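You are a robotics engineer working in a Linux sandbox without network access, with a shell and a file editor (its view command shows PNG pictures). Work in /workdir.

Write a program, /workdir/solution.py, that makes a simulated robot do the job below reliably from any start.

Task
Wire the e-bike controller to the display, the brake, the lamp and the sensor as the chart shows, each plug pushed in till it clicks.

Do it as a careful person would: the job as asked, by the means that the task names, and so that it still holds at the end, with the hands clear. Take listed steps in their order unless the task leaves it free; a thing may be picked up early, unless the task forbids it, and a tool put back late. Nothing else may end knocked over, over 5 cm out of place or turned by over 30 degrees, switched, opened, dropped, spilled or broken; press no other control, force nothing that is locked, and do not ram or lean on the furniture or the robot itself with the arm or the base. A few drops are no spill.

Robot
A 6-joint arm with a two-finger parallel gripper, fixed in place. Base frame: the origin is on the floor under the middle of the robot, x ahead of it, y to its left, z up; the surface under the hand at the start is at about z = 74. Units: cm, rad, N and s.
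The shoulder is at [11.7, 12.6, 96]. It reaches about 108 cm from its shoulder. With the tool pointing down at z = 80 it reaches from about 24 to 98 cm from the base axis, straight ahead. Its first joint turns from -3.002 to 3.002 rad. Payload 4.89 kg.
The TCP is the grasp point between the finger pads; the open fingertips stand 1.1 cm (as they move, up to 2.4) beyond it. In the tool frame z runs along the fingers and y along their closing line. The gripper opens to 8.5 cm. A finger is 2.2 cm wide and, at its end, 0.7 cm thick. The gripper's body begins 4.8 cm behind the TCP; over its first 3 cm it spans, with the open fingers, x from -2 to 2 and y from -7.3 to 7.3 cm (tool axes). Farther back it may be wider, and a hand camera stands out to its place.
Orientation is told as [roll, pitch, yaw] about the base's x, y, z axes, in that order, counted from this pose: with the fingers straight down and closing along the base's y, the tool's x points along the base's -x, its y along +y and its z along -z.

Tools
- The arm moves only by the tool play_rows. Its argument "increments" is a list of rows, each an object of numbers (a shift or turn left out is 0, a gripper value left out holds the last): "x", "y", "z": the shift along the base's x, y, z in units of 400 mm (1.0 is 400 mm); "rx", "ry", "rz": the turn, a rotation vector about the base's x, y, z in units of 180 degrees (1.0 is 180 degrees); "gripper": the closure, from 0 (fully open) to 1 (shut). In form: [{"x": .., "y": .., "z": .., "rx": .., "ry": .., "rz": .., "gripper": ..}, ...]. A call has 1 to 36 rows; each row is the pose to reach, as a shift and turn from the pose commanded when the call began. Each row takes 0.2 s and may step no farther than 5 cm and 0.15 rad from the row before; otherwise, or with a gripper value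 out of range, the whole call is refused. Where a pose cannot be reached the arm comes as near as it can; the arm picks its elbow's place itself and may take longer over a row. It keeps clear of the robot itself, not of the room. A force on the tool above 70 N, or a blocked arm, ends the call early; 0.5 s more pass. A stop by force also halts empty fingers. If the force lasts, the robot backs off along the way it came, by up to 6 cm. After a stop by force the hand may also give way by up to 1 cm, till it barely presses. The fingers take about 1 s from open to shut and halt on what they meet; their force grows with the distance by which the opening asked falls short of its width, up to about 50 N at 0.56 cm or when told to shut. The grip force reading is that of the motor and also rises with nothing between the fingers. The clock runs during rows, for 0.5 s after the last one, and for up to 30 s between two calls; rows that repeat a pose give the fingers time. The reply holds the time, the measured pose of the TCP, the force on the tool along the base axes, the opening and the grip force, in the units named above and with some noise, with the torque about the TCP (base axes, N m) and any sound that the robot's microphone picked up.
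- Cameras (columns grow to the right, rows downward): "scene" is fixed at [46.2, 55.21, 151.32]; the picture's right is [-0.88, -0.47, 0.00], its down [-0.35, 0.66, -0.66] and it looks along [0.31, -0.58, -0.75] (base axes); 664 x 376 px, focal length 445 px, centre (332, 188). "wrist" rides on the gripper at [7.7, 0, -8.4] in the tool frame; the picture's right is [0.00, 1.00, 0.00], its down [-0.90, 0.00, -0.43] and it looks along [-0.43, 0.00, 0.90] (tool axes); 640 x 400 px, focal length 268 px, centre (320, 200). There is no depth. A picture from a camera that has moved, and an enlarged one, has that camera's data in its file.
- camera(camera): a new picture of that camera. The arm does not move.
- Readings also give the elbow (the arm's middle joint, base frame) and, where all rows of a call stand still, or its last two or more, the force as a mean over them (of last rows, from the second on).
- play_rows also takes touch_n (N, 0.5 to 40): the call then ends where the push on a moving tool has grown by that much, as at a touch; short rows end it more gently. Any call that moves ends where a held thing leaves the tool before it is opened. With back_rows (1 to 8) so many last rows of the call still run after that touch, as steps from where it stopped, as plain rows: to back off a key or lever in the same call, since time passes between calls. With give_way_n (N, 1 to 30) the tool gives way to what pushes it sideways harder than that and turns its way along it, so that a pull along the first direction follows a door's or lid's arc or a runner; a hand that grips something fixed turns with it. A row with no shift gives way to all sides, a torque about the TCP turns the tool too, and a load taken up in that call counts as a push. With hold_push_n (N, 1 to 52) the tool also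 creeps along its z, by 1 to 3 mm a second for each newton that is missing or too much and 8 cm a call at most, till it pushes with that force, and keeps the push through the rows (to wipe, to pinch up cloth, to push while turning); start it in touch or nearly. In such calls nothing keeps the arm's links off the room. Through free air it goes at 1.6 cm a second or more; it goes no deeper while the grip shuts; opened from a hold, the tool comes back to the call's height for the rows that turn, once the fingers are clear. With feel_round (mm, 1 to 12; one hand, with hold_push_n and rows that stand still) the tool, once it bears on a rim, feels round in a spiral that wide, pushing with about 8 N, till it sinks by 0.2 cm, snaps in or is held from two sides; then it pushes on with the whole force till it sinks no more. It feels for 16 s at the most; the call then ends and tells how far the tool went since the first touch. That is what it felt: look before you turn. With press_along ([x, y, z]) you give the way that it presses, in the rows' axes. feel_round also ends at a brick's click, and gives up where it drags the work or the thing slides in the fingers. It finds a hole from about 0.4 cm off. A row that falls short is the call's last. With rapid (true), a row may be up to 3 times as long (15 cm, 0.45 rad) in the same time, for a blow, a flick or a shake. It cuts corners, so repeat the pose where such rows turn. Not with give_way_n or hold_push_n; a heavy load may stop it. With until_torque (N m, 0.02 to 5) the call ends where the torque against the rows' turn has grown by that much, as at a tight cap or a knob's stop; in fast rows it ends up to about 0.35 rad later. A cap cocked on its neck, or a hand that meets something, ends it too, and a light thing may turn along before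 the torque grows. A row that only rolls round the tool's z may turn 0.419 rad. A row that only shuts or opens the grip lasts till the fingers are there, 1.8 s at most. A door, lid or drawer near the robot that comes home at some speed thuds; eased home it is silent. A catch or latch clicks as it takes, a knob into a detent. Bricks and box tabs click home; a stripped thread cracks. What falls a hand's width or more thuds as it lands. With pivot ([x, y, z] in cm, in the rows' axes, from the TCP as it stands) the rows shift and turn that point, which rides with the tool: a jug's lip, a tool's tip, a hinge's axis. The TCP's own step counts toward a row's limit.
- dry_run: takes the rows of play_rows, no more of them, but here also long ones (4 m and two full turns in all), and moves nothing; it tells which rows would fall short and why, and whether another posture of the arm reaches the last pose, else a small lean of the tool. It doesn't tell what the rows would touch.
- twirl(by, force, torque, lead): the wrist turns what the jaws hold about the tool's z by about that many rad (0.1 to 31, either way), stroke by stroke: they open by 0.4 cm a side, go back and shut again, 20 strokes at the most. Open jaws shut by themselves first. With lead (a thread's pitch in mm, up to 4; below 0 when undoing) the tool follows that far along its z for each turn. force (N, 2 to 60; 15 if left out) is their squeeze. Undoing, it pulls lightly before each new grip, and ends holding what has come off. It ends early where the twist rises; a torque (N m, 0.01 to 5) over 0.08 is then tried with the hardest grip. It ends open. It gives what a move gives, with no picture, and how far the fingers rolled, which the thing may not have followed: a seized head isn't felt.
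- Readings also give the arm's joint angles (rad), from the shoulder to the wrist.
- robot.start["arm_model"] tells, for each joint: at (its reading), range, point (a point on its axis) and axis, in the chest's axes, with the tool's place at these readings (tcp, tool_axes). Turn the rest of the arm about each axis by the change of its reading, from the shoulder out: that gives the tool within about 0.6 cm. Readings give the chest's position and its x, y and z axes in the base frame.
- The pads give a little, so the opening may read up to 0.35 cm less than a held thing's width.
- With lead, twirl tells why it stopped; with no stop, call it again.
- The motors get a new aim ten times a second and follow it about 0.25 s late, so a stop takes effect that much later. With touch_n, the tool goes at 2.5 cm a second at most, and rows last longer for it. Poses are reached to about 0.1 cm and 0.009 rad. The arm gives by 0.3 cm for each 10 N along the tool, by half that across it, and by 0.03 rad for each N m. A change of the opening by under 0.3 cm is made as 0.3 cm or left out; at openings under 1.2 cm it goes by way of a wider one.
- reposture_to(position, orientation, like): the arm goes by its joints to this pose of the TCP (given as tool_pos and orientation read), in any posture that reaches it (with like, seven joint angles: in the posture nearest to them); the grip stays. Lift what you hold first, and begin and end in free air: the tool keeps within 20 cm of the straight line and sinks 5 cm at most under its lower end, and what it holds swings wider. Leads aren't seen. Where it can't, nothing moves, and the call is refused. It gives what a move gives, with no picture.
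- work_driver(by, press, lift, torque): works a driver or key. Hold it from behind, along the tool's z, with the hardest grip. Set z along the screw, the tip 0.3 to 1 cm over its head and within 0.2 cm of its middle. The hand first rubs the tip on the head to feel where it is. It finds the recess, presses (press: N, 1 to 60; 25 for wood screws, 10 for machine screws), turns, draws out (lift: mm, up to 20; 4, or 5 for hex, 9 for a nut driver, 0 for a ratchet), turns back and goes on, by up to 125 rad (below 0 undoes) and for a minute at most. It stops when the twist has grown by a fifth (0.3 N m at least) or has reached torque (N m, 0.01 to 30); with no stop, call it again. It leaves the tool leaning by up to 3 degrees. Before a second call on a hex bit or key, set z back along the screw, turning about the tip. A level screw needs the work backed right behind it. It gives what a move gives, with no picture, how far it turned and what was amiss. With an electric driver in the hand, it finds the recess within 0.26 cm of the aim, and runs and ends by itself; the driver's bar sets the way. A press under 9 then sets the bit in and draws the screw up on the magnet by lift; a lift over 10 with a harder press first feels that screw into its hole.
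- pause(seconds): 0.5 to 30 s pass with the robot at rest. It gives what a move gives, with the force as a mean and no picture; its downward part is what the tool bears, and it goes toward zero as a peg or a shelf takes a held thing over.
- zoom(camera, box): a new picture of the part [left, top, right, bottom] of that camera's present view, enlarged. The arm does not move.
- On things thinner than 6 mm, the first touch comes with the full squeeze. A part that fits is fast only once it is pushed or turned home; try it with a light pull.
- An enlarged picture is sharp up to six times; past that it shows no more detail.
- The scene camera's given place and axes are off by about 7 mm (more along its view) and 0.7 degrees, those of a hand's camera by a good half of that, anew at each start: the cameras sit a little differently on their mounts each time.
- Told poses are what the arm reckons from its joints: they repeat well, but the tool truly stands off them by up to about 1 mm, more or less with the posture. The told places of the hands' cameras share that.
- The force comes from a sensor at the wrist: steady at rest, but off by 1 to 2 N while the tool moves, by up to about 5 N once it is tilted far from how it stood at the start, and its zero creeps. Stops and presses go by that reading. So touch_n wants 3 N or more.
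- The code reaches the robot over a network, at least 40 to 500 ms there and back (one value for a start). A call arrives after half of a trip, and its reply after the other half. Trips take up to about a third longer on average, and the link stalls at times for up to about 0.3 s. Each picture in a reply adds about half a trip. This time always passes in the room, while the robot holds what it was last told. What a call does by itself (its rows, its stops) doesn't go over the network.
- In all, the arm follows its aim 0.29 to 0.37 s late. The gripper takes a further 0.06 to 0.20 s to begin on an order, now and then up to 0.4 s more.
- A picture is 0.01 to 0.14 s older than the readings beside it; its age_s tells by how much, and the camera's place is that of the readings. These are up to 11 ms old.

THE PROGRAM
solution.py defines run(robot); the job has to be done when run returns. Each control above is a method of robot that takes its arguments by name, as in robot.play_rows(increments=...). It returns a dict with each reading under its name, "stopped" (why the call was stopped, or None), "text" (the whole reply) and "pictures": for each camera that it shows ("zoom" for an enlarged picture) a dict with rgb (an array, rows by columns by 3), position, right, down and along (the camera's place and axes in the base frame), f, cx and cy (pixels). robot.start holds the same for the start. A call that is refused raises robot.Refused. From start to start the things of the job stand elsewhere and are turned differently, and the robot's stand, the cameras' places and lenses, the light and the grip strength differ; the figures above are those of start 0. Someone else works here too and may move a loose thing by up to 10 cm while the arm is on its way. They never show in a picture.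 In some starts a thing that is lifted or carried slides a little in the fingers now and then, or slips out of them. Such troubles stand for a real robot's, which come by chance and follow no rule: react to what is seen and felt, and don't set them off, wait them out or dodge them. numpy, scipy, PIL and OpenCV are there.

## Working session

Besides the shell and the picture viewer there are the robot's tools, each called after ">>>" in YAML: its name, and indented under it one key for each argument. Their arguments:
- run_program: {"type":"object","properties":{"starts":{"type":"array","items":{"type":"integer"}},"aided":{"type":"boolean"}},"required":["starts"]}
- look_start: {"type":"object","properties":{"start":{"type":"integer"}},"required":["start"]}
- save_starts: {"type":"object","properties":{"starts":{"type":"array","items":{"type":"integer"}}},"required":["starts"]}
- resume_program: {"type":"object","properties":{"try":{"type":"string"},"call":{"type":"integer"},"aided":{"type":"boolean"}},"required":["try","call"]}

Start 0 reads:
clock: 0.0
tool_pos: [61.88, -10.59, 107.15]
orientation: [0.0, 0.0, 0.0]
wrist_force: [0.0, 0.0, 0.0]
wrist_torque: [0.0, 0.0, 0.0]
opening: 8.52
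gripper_force: 0.1
joint angles: [-0.424, 0.157, 0.0, 1.585, 1.74, 1.571, -0.426]
elbow: [12.31, -2.09, 138.0]
chest position: [0.01, 0.01, 96.0]
chest axes: [[1.0, 0.0, 0.0], [0.0, 1.0, 0.0], [0.0, 0.0, 1.0]]
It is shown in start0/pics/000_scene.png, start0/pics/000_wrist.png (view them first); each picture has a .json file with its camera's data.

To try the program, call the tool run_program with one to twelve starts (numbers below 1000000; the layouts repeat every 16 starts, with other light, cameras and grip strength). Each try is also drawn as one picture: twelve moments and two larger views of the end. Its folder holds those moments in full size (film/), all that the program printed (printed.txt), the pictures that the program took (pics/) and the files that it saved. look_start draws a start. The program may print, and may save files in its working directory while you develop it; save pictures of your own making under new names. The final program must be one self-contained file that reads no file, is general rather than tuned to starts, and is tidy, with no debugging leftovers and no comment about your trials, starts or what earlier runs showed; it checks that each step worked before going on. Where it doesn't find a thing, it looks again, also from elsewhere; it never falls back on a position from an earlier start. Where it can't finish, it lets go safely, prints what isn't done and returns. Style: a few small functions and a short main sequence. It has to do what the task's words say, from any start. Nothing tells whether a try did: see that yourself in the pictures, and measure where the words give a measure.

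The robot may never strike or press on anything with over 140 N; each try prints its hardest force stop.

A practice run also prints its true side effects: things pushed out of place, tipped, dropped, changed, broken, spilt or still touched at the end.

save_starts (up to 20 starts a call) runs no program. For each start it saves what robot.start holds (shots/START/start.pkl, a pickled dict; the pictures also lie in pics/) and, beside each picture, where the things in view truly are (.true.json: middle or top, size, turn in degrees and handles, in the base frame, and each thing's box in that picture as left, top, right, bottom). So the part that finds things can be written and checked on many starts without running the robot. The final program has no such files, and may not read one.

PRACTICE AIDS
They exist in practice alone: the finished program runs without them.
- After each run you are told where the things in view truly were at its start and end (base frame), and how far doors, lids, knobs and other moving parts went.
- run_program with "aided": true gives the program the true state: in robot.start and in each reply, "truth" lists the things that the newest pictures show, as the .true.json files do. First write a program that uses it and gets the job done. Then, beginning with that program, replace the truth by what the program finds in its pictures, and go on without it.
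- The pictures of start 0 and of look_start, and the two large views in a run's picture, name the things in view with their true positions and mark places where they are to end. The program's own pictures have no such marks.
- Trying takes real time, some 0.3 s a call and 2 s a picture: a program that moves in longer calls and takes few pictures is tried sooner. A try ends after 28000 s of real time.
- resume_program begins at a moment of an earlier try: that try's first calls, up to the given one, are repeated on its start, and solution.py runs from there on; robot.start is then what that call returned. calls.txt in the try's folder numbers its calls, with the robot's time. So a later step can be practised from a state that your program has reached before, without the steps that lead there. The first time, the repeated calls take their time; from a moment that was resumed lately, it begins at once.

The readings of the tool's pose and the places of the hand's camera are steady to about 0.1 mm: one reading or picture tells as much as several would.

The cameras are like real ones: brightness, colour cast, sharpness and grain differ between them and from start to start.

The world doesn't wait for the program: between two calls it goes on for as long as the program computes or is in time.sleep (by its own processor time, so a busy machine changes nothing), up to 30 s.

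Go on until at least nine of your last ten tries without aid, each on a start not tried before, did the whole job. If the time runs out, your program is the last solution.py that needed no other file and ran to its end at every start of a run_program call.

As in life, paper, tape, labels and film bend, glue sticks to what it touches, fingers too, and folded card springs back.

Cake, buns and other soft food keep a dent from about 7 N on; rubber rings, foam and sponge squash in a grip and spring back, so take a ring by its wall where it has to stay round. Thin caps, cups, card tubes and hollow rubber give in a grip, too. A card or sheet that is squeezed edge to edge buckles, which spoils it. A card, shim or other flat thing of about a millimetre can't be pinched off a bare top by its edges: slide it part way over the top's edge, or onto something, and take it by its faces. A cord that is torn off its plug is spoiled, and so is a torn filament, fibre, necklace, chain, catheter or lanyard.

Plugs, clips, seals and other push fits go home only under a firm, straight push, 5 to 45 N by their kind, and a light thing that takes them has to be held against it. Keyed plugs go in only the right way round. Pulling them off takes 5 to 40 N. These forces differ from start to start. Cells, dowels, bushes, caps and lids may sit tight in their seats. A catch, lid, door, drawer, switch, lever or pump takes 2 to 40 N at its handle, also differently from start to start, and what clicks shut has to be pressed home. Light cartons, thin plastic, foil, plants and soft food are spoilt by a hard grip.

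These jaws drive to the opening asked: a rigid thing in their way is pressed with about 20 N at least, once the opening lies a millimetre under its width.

```bash
cd /workdir; ls -laR . | head -50; cat start0/pics/*.json; nproc; free -g
```

```text
.:
total 16
drwxr-xr-x  4 agent agent 4096 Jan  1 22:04 .
drwxr-xr-x 22 root  root  4096 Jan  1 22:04 ..
drwxr-xr-x  2 agent agent 4096 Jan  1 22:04 pics
drwxr-xr-x  3 agent agent 4096 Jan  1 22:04 start0

./pics:
total 8
drwxr-xr-x 2 agent agent 4096 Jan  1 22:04 .
drwxr-xr-x 4 agent agent 4096 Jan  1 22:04 ..

./start0:
total 12
drwxr-xr-x 3 agent agent 4096 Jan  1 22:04 .
drwxr-xr-x 4 agent agent 4096 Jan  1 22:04 ..
drwxr-xr-x 2 agent agent 4096 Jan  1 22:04 pics

./start0/pics:
total 800
drwxr-xr-x 2 agent agent   4096 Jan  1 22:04 .
drwxr-xr-x 3 agent agent   4096 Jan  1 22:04 ..
-rw-r--r-- 1 agent agent    196 Jan  1  1970 000_scene.json
-rw-r--r-- 1 agent agent 428678 Jan  1  1970 000_scene.png
-rw-r--r-- 1 agent agent    191 Jan  1  1970 000_wrist.json
-rw-r--r-- 1 agent agent 370030 Jan  1  1970 000_wrist.png
{"position": [46.2, 55.21, 151.32], "right": [-0.8846, -0.4663, 0.0], "down": [-0.3503, 0.6645, -0.6601], "along": [0.3078, -0.5839, -0.7512], "f": 445.2, "cx": 332.0, "cy": 188.0, "age_s": 0.108}{"position": [54.26, -10.55, 115.51], "right": [-0.0009, 1.0, -0.0005], "down": [0.903, 0.0011, 0.4297], "along": [0.4297, -0.0, -0.903], "f": 268.5, "cx": 320.0, "cy": 200.0, "age_s": 0.099}2
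               total        used        free      shared  buff/cache   available
Mem:               3           0           3           0           0           3
Swap:              0           0           0
```

View /workdir/start0/pics/000_scene.png

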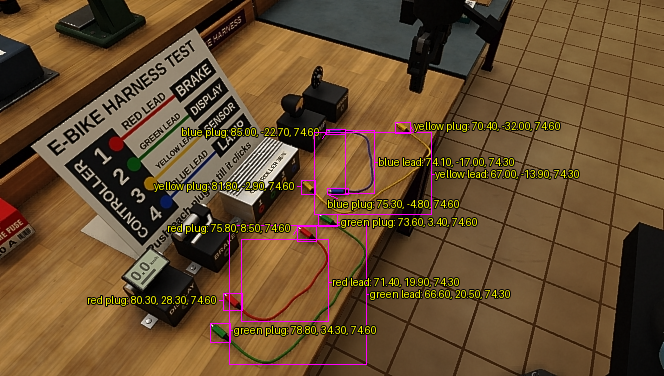

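View /workdir/start0/pics/000_wrist.png

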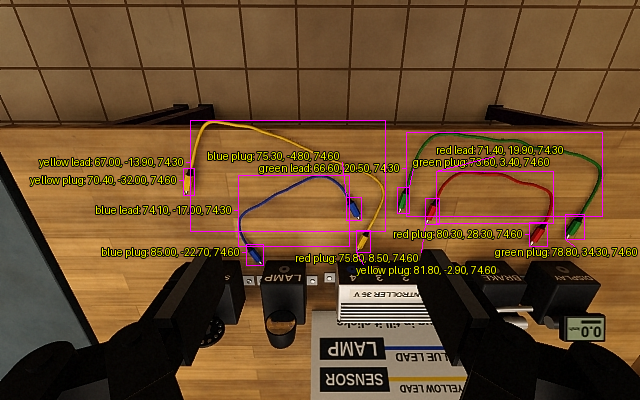

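>>> save_starts:
  starts: [0,1,2,3,4,5,6,7,8,9,10,11,12,13,14,15]

```text
shots/0: start.pkl, pics/000_scene.true.json, pics/000_wrist.true.json
shots/1: start.pkl, pics/000_scene.true.json, pics/000_wrist.true.json
shots/2: start.pkl, pics/000_scene.true.json, pics/000_wrist.true.json
shots/3: start.pkl, pics/000_scene.true.json, pics/000_wrist.true.json
shots/4: start.pkl, pics/000_scene.true.json, pics/000_wrist.true.json
shots/5: start.pkl, pics/000_scene.true.json, pics/000_wrist.true.json
shots/6: start.pkl, pics/000_scene.true.json, pics/000_wrist.true.json
shots/7: start.pkl, pics/000_scene.true.json, pics/000_wrist.true.json
shots/8: start.pkl, pics/000_scene.true.json, pics/000_wrist.true.json
shots/9: start.pkl, pics/000_scene.true.json, pics/000_wrist.true.json
shots/10: start.pkl, pics/000_scene.true.json, pics/000_wrist.true.json
shots/11: start.pkl, pics/000_scene.true.json, pics/000_wrist.true.json
shots/12: start.pkl, pics/000_scene.true.json, pics/000_wrist.true.json
shots/13: start.pkl, pics/000_scene.true.json, pics/000_wrist.true.json
shots/14: start.pkl, pics/000_scene.true.json, pics/000_wrist.true.json
shots/15: start.pkl, pics/000_scene.true.json, pics/000_wrist.true.json
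```

```bash
cd /workdir; ls -R shots | head -30; cat shots/0/pics/*.true.json; python -V; pip list 2>/dev/null
```

```text
shots:
0
1
10
11
12
13
14
15
2
3
4
5
6
7
8
9

shots/0:
pics
start.pkl

shots/0/pics:
000_scene.json
000_scene.png
000_scene.true.json
000_wrist.json
000_wrist.png
000_wrist.true.json

{"time_s": 0.0, "things": [{"name": "green lead", "centre": [66.6, 20.5, 74.3], "corners": [[76.6, 34.6, 74.6], [68.5, 34.7, 74.2], [63.1, 6.7, 74.2], [71.4, 3.8, 74.6]], "top_z": 74.6, "box": [229, 225, 366, 364]}, {"name": "green plug", "centre": [73.6, 3.4, 74.6], "size": [1.3, 1.3, 4.8], "yaw": -100.0, "tilt": 90, "foot_top_z": [74.0, 75.3], "box": [318, 214, 337, 226]}, {"name": "green plug", "centre": [78.8, 34.3, 74.6], "size": [1.3, 1.3, 4.8], "yaw": -100.0, "tilt": 90, "foot_top_z": [74.0, 75.3], "box": [210, 323, 230, 342]}, {"name": "red lead", "centre": [71.4, 19.9, 74.3], "corners": [[78.2, 28.8, 74.6], [73.1, 28.5, 74.2], [69.3, 11.6, 74.2], [73.7, 9.0, 74.6]], "top_z": 74.6, "box": [241, 239, 328, 321]}, {"name": "red plug", "centre": [75.8, 8.5, 74.6], "size": [1.3, 1.3, 4.8], "yaw": -103.0, "tilt": 90, "foot_top_z": [74.0, 75.3], "box": [297, 226, 316, 241]}, {"name": "red plug", "centre": [80.3, 28.3, 74.6], "size": [1.3, 1.3, 4.8], "yaw": -103.0, "tilt": 90, "foot_top_z": [74.0, 75.3], "box": [223, 293, 242, 310]}, {"name": "blue lead", "centre": [74.1, -17.0, 74.3], "corners": [[83.0, -23.7, 74.6], [73.3, -5.9, 74.6], [69.7, -9.5, 74.2], [78.0, -24.8, 74.2]], "top_z": 74.6, "box": [345, 130, 374, 193]}, {"name": "blue plug", "centre": [75.3, -4.8, 74.6], "size": [1.3, 1.3, 4.8], "yaw": -62.0, "tilt": 90, "foot_top_z": [74.0, 75.3], "box": [327, 188, 348, 194]}, {"name": "blue plug", "centre": [85.0, -22.7, 74.6], "size": [1.3, 1.3, 4.8], "yaw": -61.0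, "tilt": 90, "foot_top_z": [74.0, 75.3], "box": [326, 129, 345, 134]}, {"name": "yellow lead", "centre": [67.0, -13.9, 74.3], "corners": [[79.8, -2.1, 74.6], [71.7, -0.1, 74.2], [61.0, -27.1, 74.2], [68.3, -31.2, 74.6]], "top_z": 74.6, "box": [314, 132, 431, 214]}, {"name": "yellow plug", "centre": [81.8, -2.9, 74.6], "size": [1.3, 1.3, 4.8], "yaw": -111.0, "tilt": 90, "foot_top_z": [74.0, 75.3], "box": [301, 180, 315, 194]}, {"name": "yellow plug", "centre": [70.4, -32.0, 74.6], "size": [1.3, 1.3, 4.8], "yaw": -111.0, "tilt": 90, "foot_top_z": [74.0, 75.3], "box": [395, 122, 410, 133]}]}{"time_s": 0.0, "things": [{"name": "green lead", "centre": [66.6, 20.5, 74.3], "corners": [[76.6, 34.6, 74.6], [68.5, 34.7, 74.2], [63.1, 6.7, 74.2], [71.4, 3.8, 74.6]], "top_z": 74.6, "box": [406, 132, 602, 216]}, {"name": "green plug", "centre": [73.6, 3.4, 74.6], "size": [1.3, 1.3, 4.8], "yaw": -100.0, "tilt": 90, "foot_top_z": [74.0, 75.3], "box": [397, 187, 409, 213]}, {"name": "green plug", "centre": [78.8, 34.3, 74.6], "size": [1.3, 1.3, 4.8], "yaw": -100.0, "tilt": 90, "foot_top_z": [74.0, 75.3], "box": [565, 214, 584, 239]}, {"name": "red lead", "centre": [71.4, 19.9, 74.3], "corners": [[78.2, 28.8, 74.6], [73.1, 28.5, 74.2], [69.3, 11.6, 74.2], [73.7, 9.0, 74.6]], "top_z": 74.6, "box": [436, 171, 553, 223]}, {"name": "red plug", "centre": [75.8, 8.5, 74.6], "size": [1.3, 1.3, 4.8], "yaw": -103.0, "tilt": 90, "foot_top_z": [74.0, 75.3], "box": [425, 198, 439, 224]}, {"name": "red plug", "centre": [80.3, 28.3, 74.6], "size": [1.3, 1.3, 4.8], "yaw": -103.0, "tilt": 90, "foot_top_z": [74.0, 75.3], "box": [529, 222, 547, 246]}, {"name": "blue lead", "centre": [74.1, -17.0, 74.3], "corners": [[83.0, -23.7, 74.6], [73.3, -5.9, 74.6], [69.7, -9.5, 74.2], [78.0, -24.8, 74.2]], "top_z":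 74.6, "box": [238, 175, 349, 246]}, {"name": "blue plug", "centre": [75.3, -4.8, 74.6], "size": [1.3, 1.3, 4.8], "yaw": -62.0, "tilt": 90, "foot_top_z": [74.0, 75.3], "box": [346, 197, 361, 220]}, {"name": "blue plug", "centre": [85.0, -22.7, 74.6], "size": [1.3, 1.3, 4.8], "yaw": -61.0, "tilt": 90, "foot_top_z": [74.0, 75.3], "box": [246, 244, 263, 265]}, {"name": "yellow lead", "centre": [67.0, -13.9, 74.3], "corners": [[79.8, -2.1, 74.6], [71.7, -0.1, 74.2], [61.0, -27.1, 74.2], [68.3, -31.2, 74.6]], "top_z": 74.6, "box": [190, 120, 385, 231]}, {"name": "yellow plug", "centre": [81.8, -2.9, 74.6], "size": [1.3, 1.3, 4.8], "yaw": -111.0, "tilt": 90, "foot_top_z": [74.0, 75.3], "box": [356, 230, 370, 252]}, {"name": "yellow plug", "centre": [70.4, -32.0, 74.6], "size": [1.3, 1.3, 4.8], "yaw": -111.0, "tilt": 90, "foot_top_z": [74.0, 75.3], "box": [183, 168, 194, 195]}]}Python 3.13.15
```

```bash
cd /workdir; cat > sheet.py <<'E'
import pickle,sys,numpy as np
from PIL import Image
for k in range(0,16,4):
    ims=[]
    for s in range(k,k+4):
        d=pickle.load(open(f'shots/{s}/start.pkl','rb'))
        a=d['pictures']['scene']['rgb'];b=d['pictures']['wrist']['rgb']
        row=np.zeros((420,1400,3),np.uint8)
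        row[:a.shape[0],:a.shape[1]]=a; row[:b.shape[0],700:700+b.shape[1]]=b
        ims.append(row)
        print(s,d['tool_pos'],d['orientation'],a.shape,b.shape,d['pictures']['scene']['position'],d['pictures']['scene']['f'],d['pictures']['wrist']['position'],d['pictures']['wrist']['f'])
    Image.fromarray(np.vstack(ims)).save(f'sheet{k}.png')
print({k:v for k,v in d.items() if k!='pictures'})
print({k:v for k,v in d['pictures']['wrist'].items() if k!='rgb'})
E
python sheet.py; python -c "import cv2,scipy,numpy,PIL;print(cv2.__version__,scipy.__version__,numpy.__version__,PIL.__version__)"; fc-list | head; python -c "import matplotlib"
```

```text
0 [61.88, -10.59, 107.15] [0.0, 0.0, 0.0] (376, 664, 3) (400, 640, 3) [ 46.2   55.21 151.32] 445.2 [ 54.26 -10.55 115.51] 268.5
1 [44.85, 34.25, 102.57] [0.0, 0.002, 0.0] (376, 664, 3) (400, 640, 3) [ 62.41  -4.28 182.67] 383.9 [ 37.21  34.28 110.93] 268.5
2 [30.96, -31.19, 108.16] [-0.002, 0.0, 0.002] (376, 664, 3) (400, 640, 3) [ 33.69   9.12 177.49] 434.9 [ 23.33 -31.18 116.55] 268.5
3 [56.89, 27.16, 102.7] [0.0, 0.0, 0.0] (376, 664, 3) (400, 640, 3) [ 64.94  11.1  176.85] 392.4 [ 49.26  27.21 111.07] 268.5
4 [62.0, 1.33, 104.06] [0.0, 0.0, 0.0] (376, 664, 3) (400, 640, 3) [ 60.91 -31.99 170.32] 419.7 [ 54.37   1.39 112.44] 268.5
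5 [31.29, 32.9, 105.19] [0.0, 0.0, 0.0] (376, 664, 3) (400, 640, 3) [ 57.84  27.14 185.81] 447.7 [ 23.65  32.91 113.55] 268.5
6 [50.23, 32.57, 101.19] [0.0, 0.002, -0.002] (376, 664, 3) (400, 640, 3) [ 57.73 -11.51 183.79] 387.4 [ 42.61  32.6  109.57] 268.5
7 [42.1, -14.53, 104.94] [0.0, -0.004, -0.001] (376, 664, 3) (400, 640, 3) [ -7.53  57.54 165.77] 516.5 [ 34.44 -14.46 113.28] 268.5
8 [61.34, -17.71, 111.18] [0.0, 0.0, 0.0] (376, 664, 3) (400, 640, 3) [ 41.91  34.54 202.51] 516.5 [ 53.72 -17.67 119.54] 268.5
9 [39.52, -33.71, 101.03] [0.0, 0.0, 0.002] (376, 664, 3) (400, 640, 3) [ 43.01  45.21 161.18] 456.7 [ 31.87 -33.69 109.41] 268.5
10 [58.13, 20.7, 103.73] [0.0, 0.0, 0.0] (376, 664, 3) (400, 640, 3) [ 46.74  -1.81 177.98] 462.5 [ 50.52  20.75 112.09] 268.5
11 [53.42, -26.21, 105.07] [0.0, 0.0, 0.0] (376, 664, 3) (400, 640, 3) [ 55.9   -4.37 209.54] 516.5 [ 45.8  -26.19 113.43] 268.5
12 [41.86, -17.9, 110.29] [0.0, 0.0, 0.002] (376, 664, 3) (400, 640, 3) [ 63.95  -3.88 178.66] 368.6 [ 34.24 -17.88 118.68] 268.5
13 [49.23, -35.1, 103.52] [0.0, -0.002, 0.0] (376, 664, 3) (400, 640, 3) [ 46.28 -26.13 172.57] 437.6 [ 41.6  -35.08 111.87] 268.5
14 [55.47, -7.92, 108.02] [0.0, 0.0, 0.0] (376, 664, 3) (400, 640, 3) [ 67.56  -3.29 177.17] 481.7 [ 47.85  -7.92 116.39] 268.5
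15 [46.05, -17.82, 107.03] [0.0, -0.002, 0.0] (376, 664, 3) (400, 640, 3) [ 48.55  22.55 174.04] 407.9 [ 38.4  -17.79 115.37] 268.5
{'stopped': None, 'text': 'clock: 0.0\ntool_pos: [46.05, -17.82, 107.03]\norientation: [0.0, -0.002, 0.0]\nwrist_force: [0.0, 0.0, 0.0]\nwrist_torque: [0.0, 0.0, 0.0]\nopening: 8.52\ngripper_force: 0.0\njoint angles: [-0.73, -0.164, 0.0, 1.908, 1.744, 1.569, -0.731]\nelbow: [1.31, 5.21, 137.9]\nchest position: [0.01, 0.02, 96.0]\nchest axes: [[1.0, -0.0002, 0.0], [0.0002, 1.0, 0.0], [0.0, 0.0, 1.0]]', 'clock': 0.0, 'tool_pos': [46.05, -17.82, 107.03], 'orientation': [0.0, -0.002, 0.0], 'wrist_force': [0.0, 0.0, 0.0], 'wrist_torque': [0.0, 0.0, 0.0], 'opening': 8.52, 'gripper_force': 0.0, 'joint angles': [-0.73, -0.164, 0.0, 1.908, 1.744, 1.569, -0.731], 'elbow': [1.31, 5.21, 137.9], 'chest position': [0.01, 0.02, 96.0], 'chest axes': [[1.0, -0.0002, 0.0], [0.0002, 1.0, 0.0], [0.0, 0.0, 1.0]], 'arm_model': {'at': [-0.73025, -0.16441, 0.0, 1.90712, 1.74393, 1.56923, -0.73094], 'range': [[-2.96706, 2.96706], [-1.65806, 1.95477], [0.0, 0.0], [0.03491, 2.86234], [-1.15192, 4.76475], [-2.96706, 2.96706], [-3.05433, 3.05433]], 'point': [[6.0, 0.0, 0.0], [15.2, 10.28, 0.0], [15.2, 10.28, 0.0], [1.29, 5.16, 41.93], [30.06, -20.6, 35.22], [38.53, -11.14, 35.22], [46.0, -17.8, 25.23]], 'axis': [[0.0, 0.0, 1.0], [0.667, 0.7451, 0.0], [0.0, 0.0, 0.0], [0.667, 0.7451, 0.0], [-0.667, -0.7451, 0.0], [-0.7451, 0.667, -0.0012], [0.002, 0.0004, -1.0]], 'slides': [False, False, False, False, False, False, False], 'tcp': [46.03, -17.8, 11.03], 'tool_axes': [[-1.0, -0.0007, -0.002], [-0.0007, 1.0, 0.0004], [0.002, 0.0004, -1.0]]}}
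{'position': array([ 38.4 , -17.79, 115.37]), 'right': array([-8.0e-04,  1.0e+00,  1.8e-03]), 'down': array([ 0.9014, -0.    ,  0.4329]), 'along': array([ 0.4329,  0.002 , -0.9014]), 'f': 268.5, 'cx': 320.0, 'cy': 200.0, 'age_s': 0.018}
4.12.0 1.16.1 2.3.5 12.3.0bash: fc-list: command not found
Traceback (most recent call last):
  File "<string>", line 1, in <module>
    import matplotlib
ModuleNotFoundError: No module named 'matplotlib'
```

View /workdir/sheet0.png

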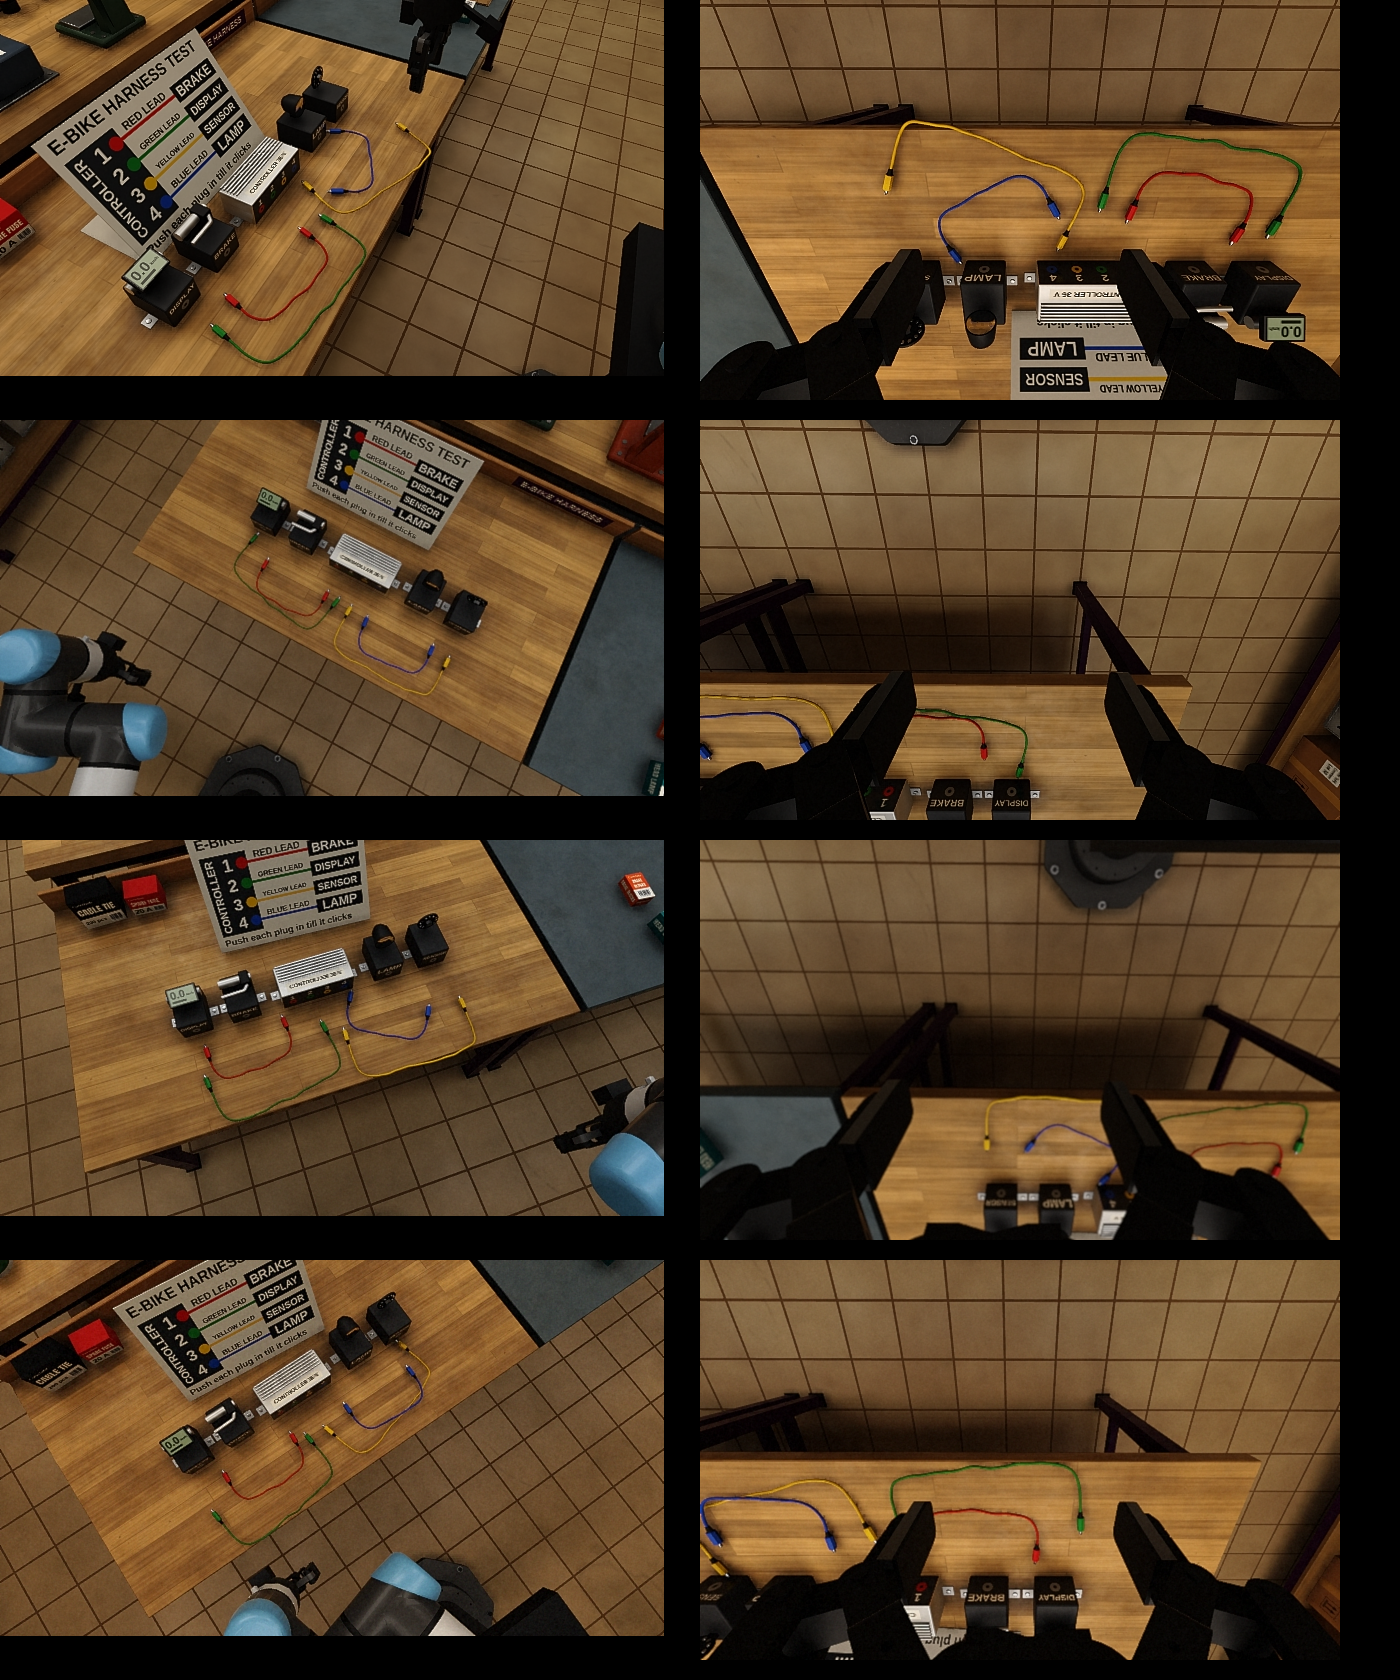

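View /workdir/sheet4.png

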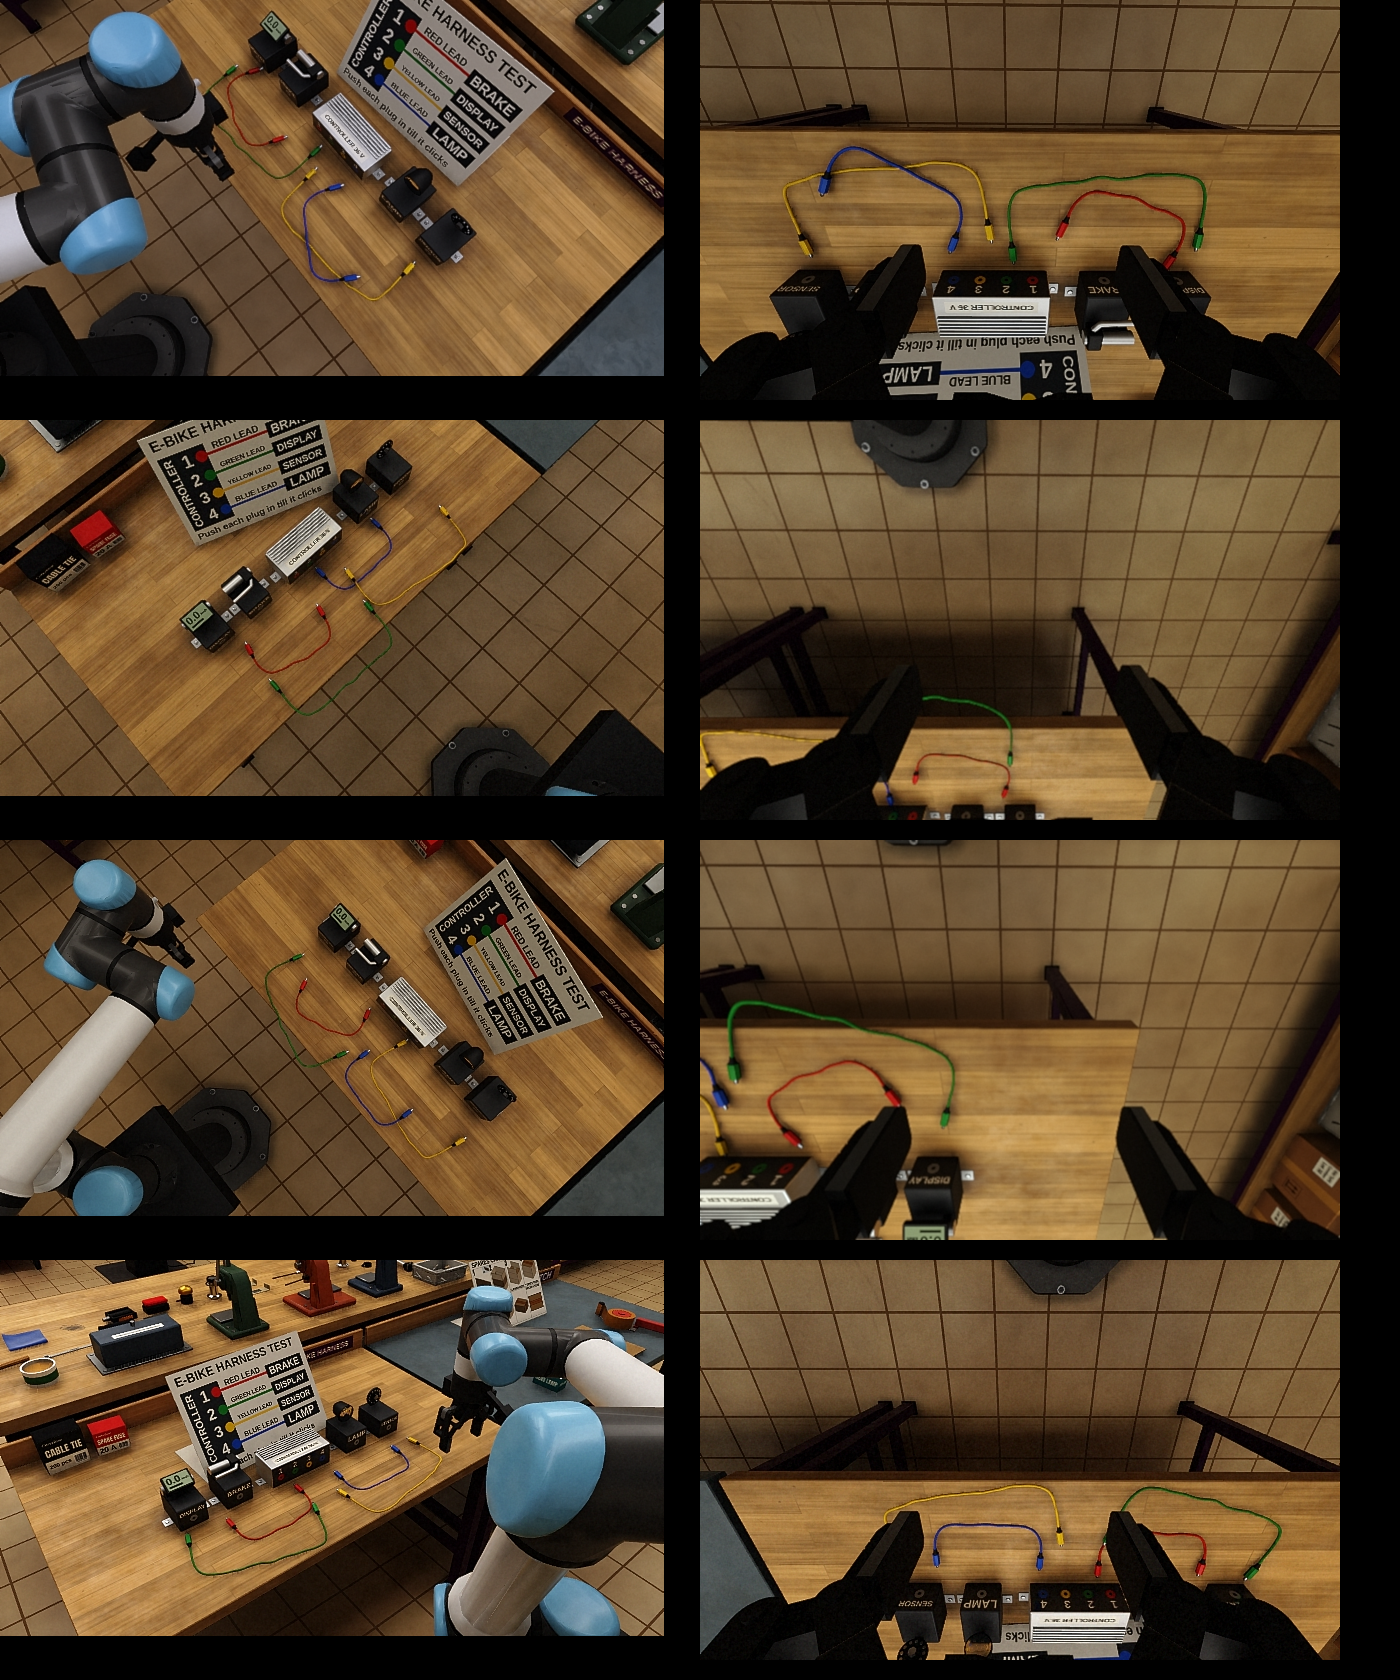

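View /workdir/sheet8.png

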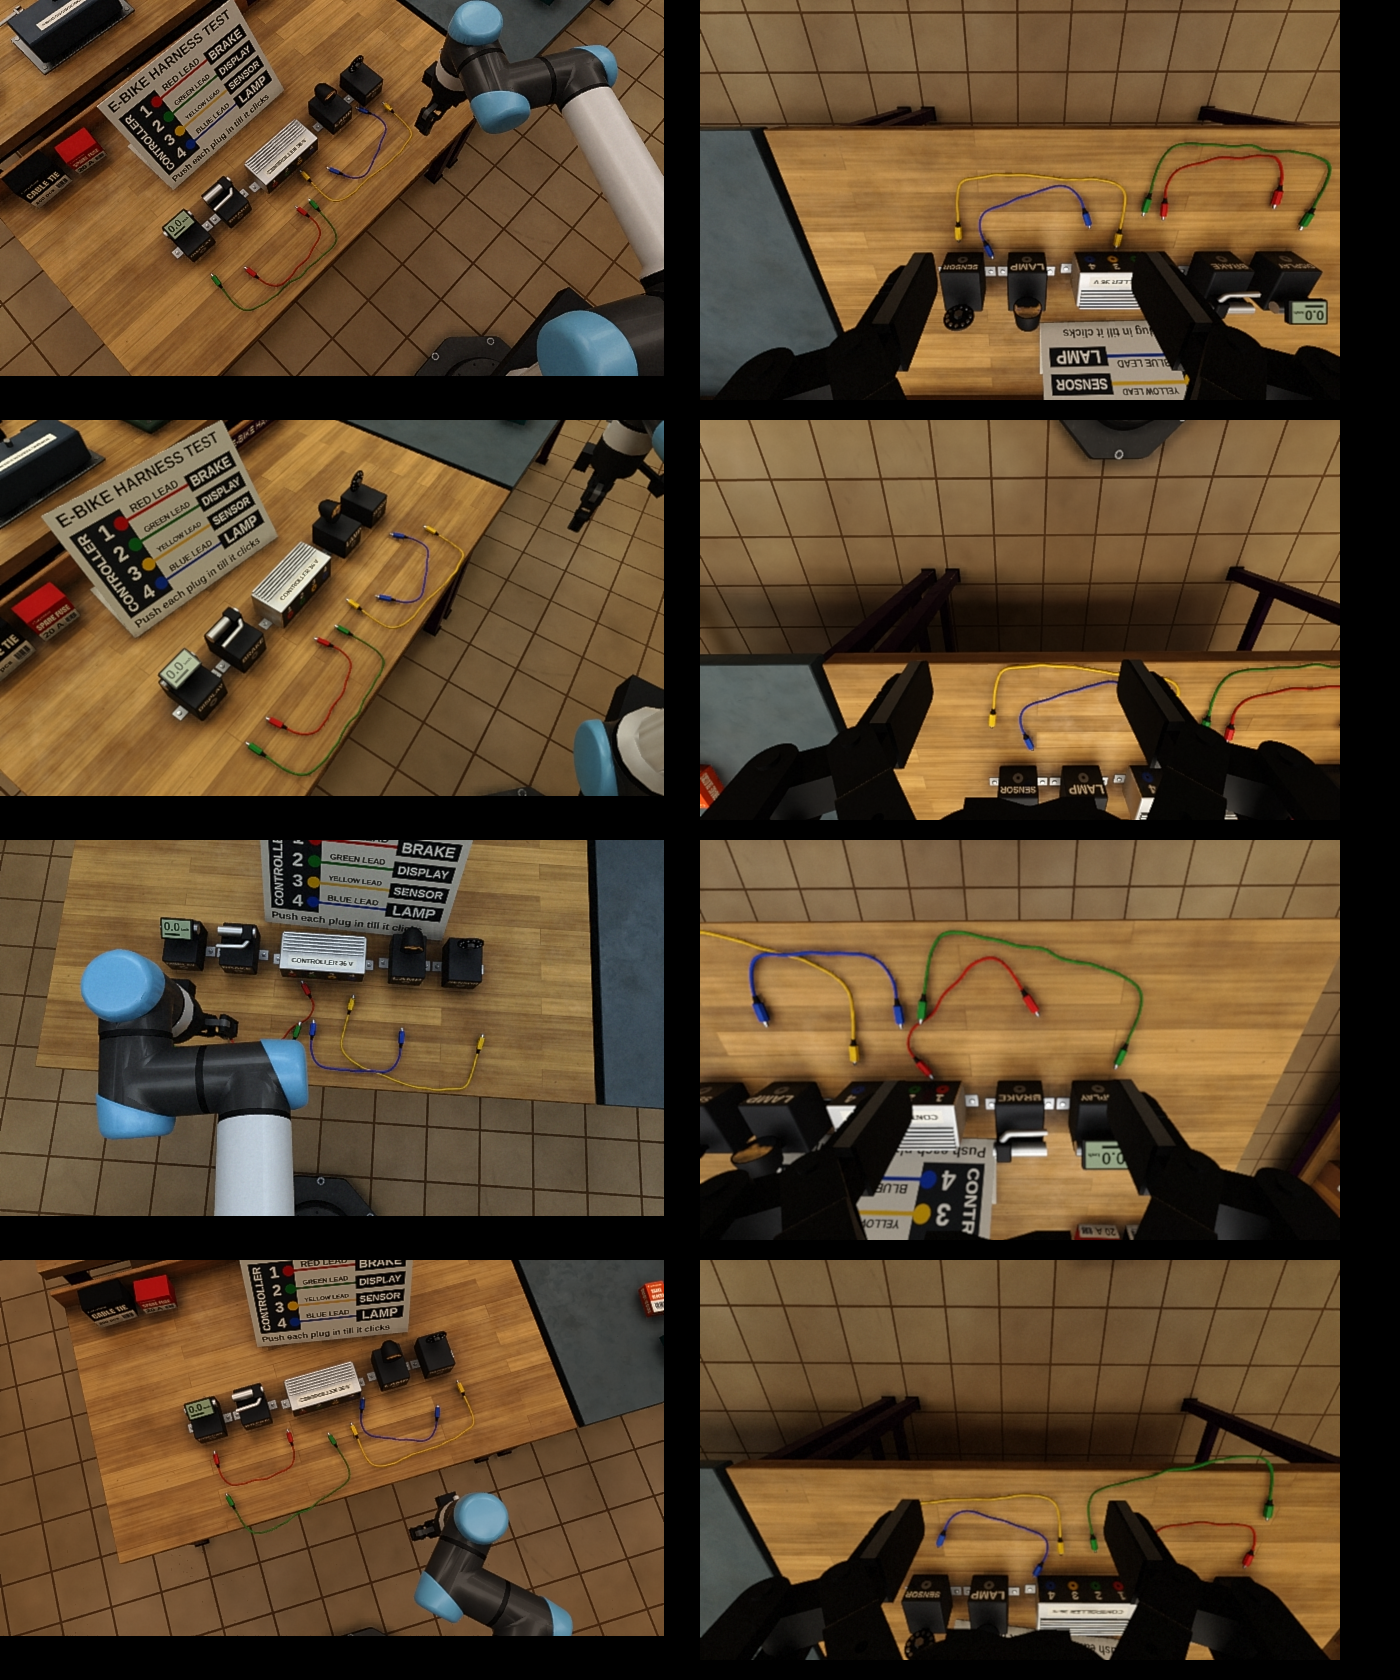

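View /workdir/sheet12.png

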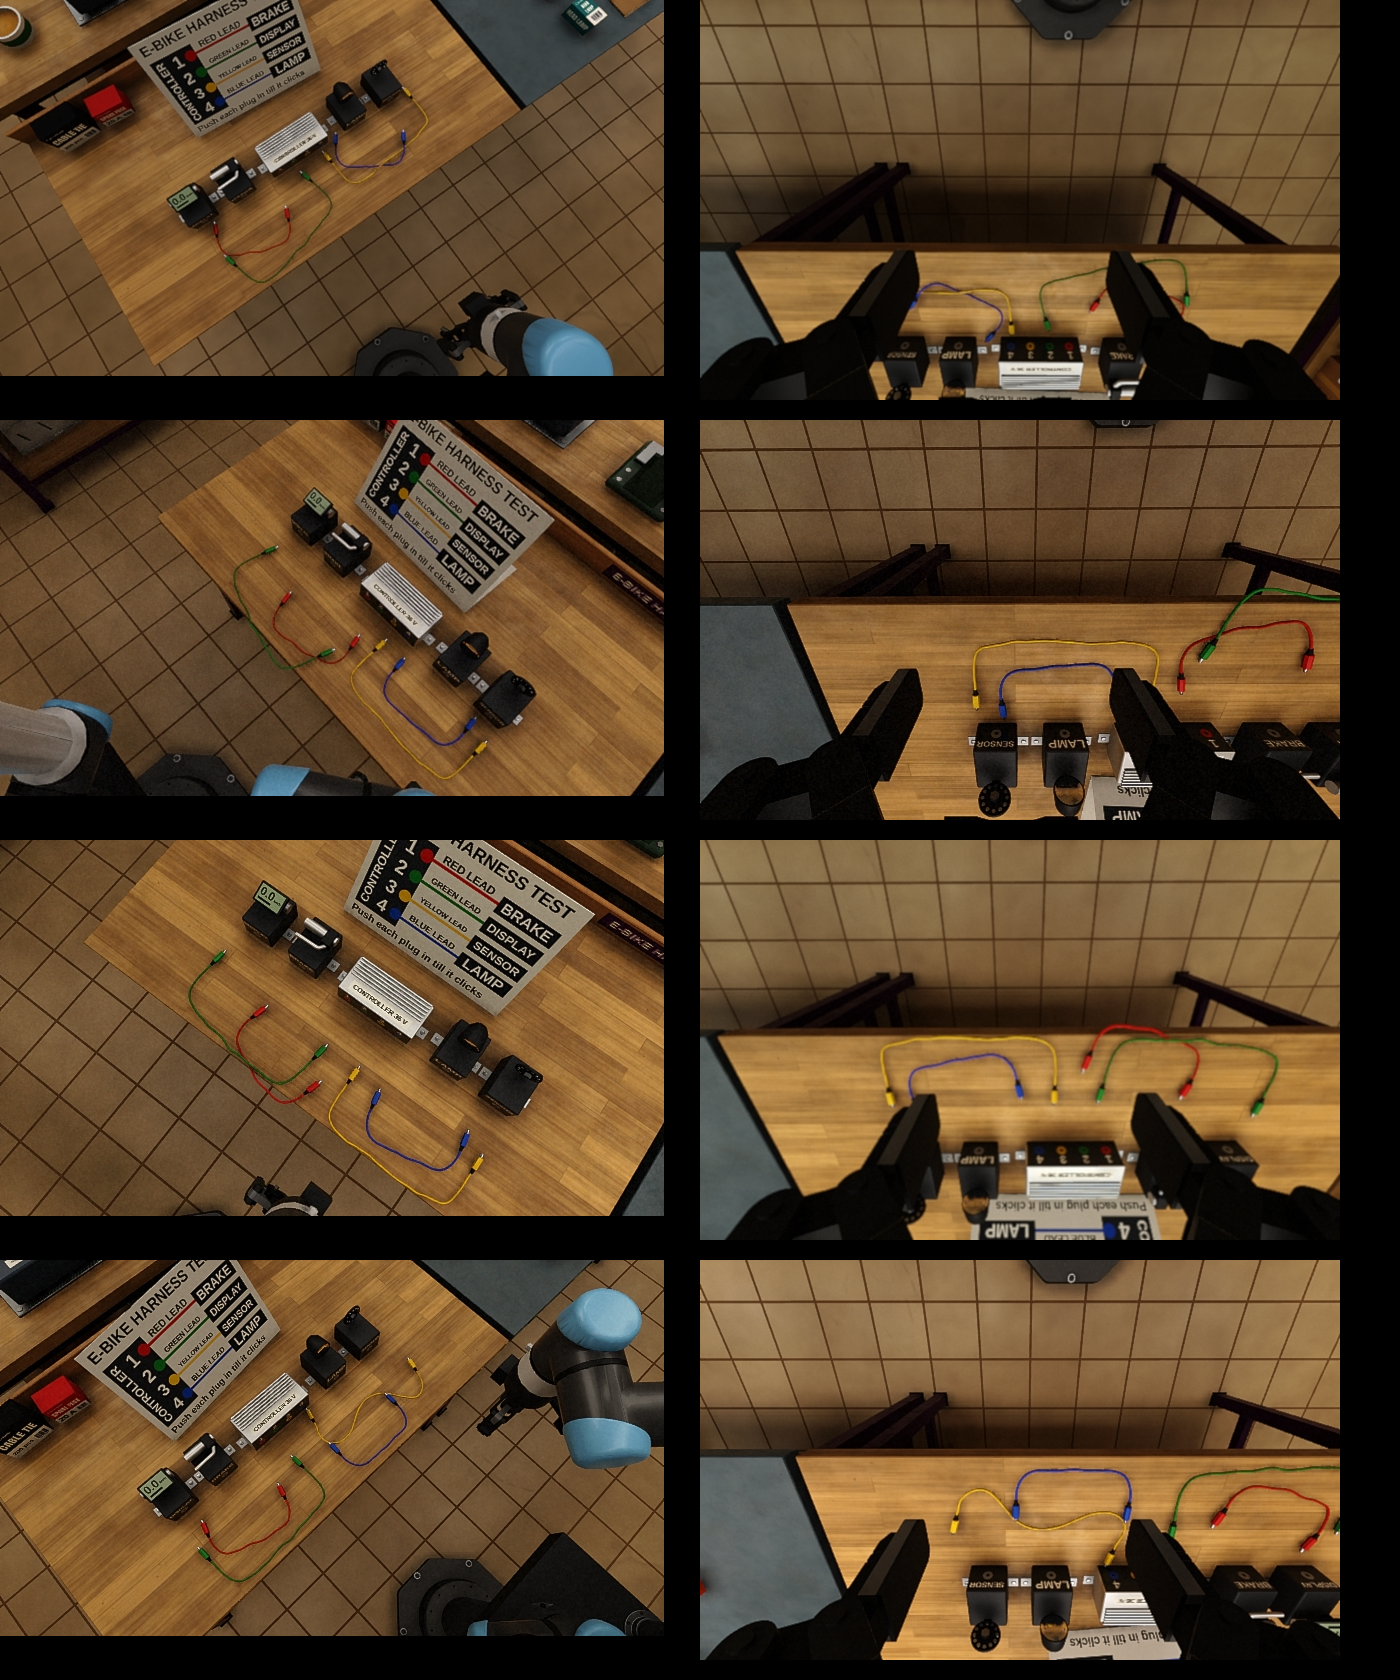

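```bash
cd /workdir; python - <<'E'
import json
for s in range(16):
    t=json.load(open(f'shots/{s}/pics/000_scene.true.json'))['things']
    print(s,' | '.join(f"{x['name'][0]} {x['centre'][0]:.0f},{x['centre'][1]:.0f},{x['centre'][2]} {x['yaw']+90:.0f} {x['tilt']}" for x in t if 'plug' in x['name']), set(x['name'] for x in t if 'plug' not in x['name'] and 'lead' not in x['name']))
E
cat > solution.py <<'E'
import numpy as np, pickle
from scipy.spatial.transform import Rotation as Rot
def run(robot):
    cmd={'p':np.array(robot.start['tool_pos']),'R':Rot.from_euler('xyz',robot.start['orientation'])}
    def move(p,rpy=(0,0,0),g=0,**kw):
        p=np.array(p,float);R=Rot.from_euler('xyz',rpy)
        d=p-cmd['p'];rv=(R*cmd['R'].inv()).as_rotvec()
        n=int(max(np.linalg.norm(d)/4,np.linalg.norm(rv)/0.12,1))+1
        rows=[dict(zip(['x','y','z','rx','ry','rz'],[*(d*k/n/40),*(rv*k/n/np.pi)]),gripper=g) for k in range(1,n+1)]
        r=robot.play_rows(increments=rows,**kw);cmd['p']=p;cmd['R']=R
        print(r['text'],list(r['pictures']));return r
    move([72,0,100])
    robot.camera(camera='wrist')
    move([78,0,86])
    robot.camera(camera='wrist')
    r=robot.zoom(camera='wrist',box=[220,140,420,280])
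    print(r['text'],{k:v for k,v in r['pictures']['zoom'].items() if k!='rgb'},r['pictures']['zoom']['rgb'].shape)
    move([75.8,8.5,79],g=0.6)
    robot.camera(camera='wrist')
    r=robot.zoom(camera='wrist',box=[240,140,400,300])
    move([78,0,84],rpy=(0,-0.6,0),g=0.0)
    robot.camera(camera='wrist')
    r=robot.zoom(camera='wrist',box=[200,120,440,280])
    move([78,20,84],rpy=(0,-0.6,0),g=0.0)
    robot.camera(camera='wrist')
    move([78,-20,84],rpy=(0,-0.6,0),g=0.0)
    robot.camera(camera='wrist')
E
```

```text
0 g 74,3,74.6 -10 90 | g 79,34,74.6 -10 90 | r 76,8,74.6 -13 90 | r 80,28,74.6 -13 90 | b 75,-5,74.6 28 90 | b 85,-23,74.6 29 90 | y 82,-3,74.6 -21 90 | y 70,-32,74.6 -21 90 set()
1 g 82,4,74.6 -11 90 | g 88,35,74.6 -11 90 | r 82,8,74.6 0 90 | r 83,28,74.6 0 90 | b 81,-6,74.6 4 90 | b 83,-26,74.6 4 90 | y 82,-0,74.6 0 90 | y 82,-32,74.6 0 90 set()
2 g 73,-2,74.6 9 90 | g 68,29,74.6 9 90 | r 78,7,74.6 5 90 | r 76,28,74.6 5 90 | b 79,-11,74.6 -30 90 | b 69,-28,74.6 -30 90 | y 69,-6,74.6 -2 90 | y 68,-37,74.6 -2 90 set()
3 g 82,6,74.6 6 90 | g 78,37,74.6 6 90 | r 84,10,74.6 -4 90 | r 86,30,74.6 -4 90 | b 83,-7,74.6 0 90 | b 82,-27,74.7 0 87 | y 81,1,74.6 15 90 | y 89,-30,74.6 15 90 set()
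4 g 82,0,74.6 5 90 | g 80,31,74.6 5 90 | r 78,8,74.6 -19 90 | r 84,28,74.6 -19 90 | b 80,-10,74.6 -22 90 | b 70,-28,74.7 -30 87 | y 78,-4,74.6 8 90 | y 81,-35,74.6 6 90 set()
5 g 73,1,74.6 -5 90 | g 75,31,74.7 -2 90 | r 81,10,74.6 -15 90 | r 86,30,74.6 -15 90 | b 88,3,74.6 0 90 | b 88,-17,74.6 0 90 | y 83,-2,74.7 -9 89 | y 78,-33,74.6 -9 90 set()
6 g 64,-9,74.6 -16 90 | g 72,21,74.6 -17 90 | r 77,-5,74.6 24 90 | r 68,13,74.6 24 90 | b 68,-13,74.6 -5 90 | b 67,-33,74.7 -5 88 | y 79,-18,74.6 -11 90 | y 73,-49,74.6 -11 90 set()
7 g 68,2,74.6 -17 90 | g 78,32,74.6 -17 90 | r 77,1,74.6 1 90 | r 76,22,74.6 1 90 | b 75,-10,74.6 -2 90 | b 74,-31,74.6 -2 90 | y 69,-7,74.6 10 90 | y 74,-38,74.6 10 90 set()
8 g 76,5,74.6 -6 90 | g 79,36,74.6 -6 90 | r 77,9,74.6 7 90 | r 74,29,74.6 7 90 | b 79,-6,74.6 21 90 | b 86,-25,74.6 21 90 | y 83,1,74.6 -3 90 | y 82,-30,74.6 -3 90 set()
9 g 70,-1,74.6 2 90 | g 70,31,74.6 1 90 | r 72,4,74.6 8 90 | r 69,24,74.6 8 90 | b 67,-14,74.6 21 90 | b 74,-32,74.6 21 90 | y 72,-8,74.6 -7 90 | y 68,-39,74.6 -7 90 set()
10 g 64,7,74.7 -15 91 | g 72,37,74.6 -15 90 | r 74,6,74.6 32 90 | r 63,23,74.6 32 90 | b 64,3,74.6 -2 90 | b 64,-17,74.6 -2 90 | y 71,-5,74.6 -11 90 | y 64,-35,74.6 -15 90 set()
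11 g 82,-12,74.6 15 90 | g 74,18,74.6 15 90 | r 86,-1,74.6 0 90 | r 86,19,74.6 0 90 | b 90,-22,74.6 -23 90 | b 82,-41,74.6 -23 90 | y 83,-18,74.6 6 90 | y 86,-49,74.6 6 90 set()
12 g 87,-11,74.6 15 90 | g 79,19,74.6 15 90 | r 81,-1,74.6 -22 90 | r 88,18,74.6 -22 90 | b 91,-25,74.6 -36 90 | b 80,-42,74.7 -33 88 | y 88,-20,74.6 4 90 | y 91,-51,74.6 3 90 set()
13 g 65,-4,74.7 -17 89 | g 73,26,74.6 -16 90 | r 72,-7,74.6 14 90 | r 67,13,74.6 14 90 | b 76,-18,74.6 5 90 | b 78,-38,74.6 5 90 | y 76,-12,74.6 -1 90 | y 76,-43,74.6 -1 90 set()
14 g 79,7,74.6 -8 90 | g 82,38,74.6 -7 90 | r 72,3,74.6 -16 90 | r 78,23,74.6 -15 90 | b 78,-9,74.6 11 90 | b 82,-29,74.6 12 90 | y 79,-2,74.6 1 90 | y 80,-33,74.6 1 90 set()
15 g 72,11,74.6 3 90 | g 71,42,74.6 3 90 | r 69,19,74.6 -17 90 | r 75,38,74.6 -17 90 | b 68,1,74.7 -1 91 | b 68,-19,74.6 -1 90 | y 79,-0,74.6 -15 90 | y 71,-30,74.6 -15 90 set()
```

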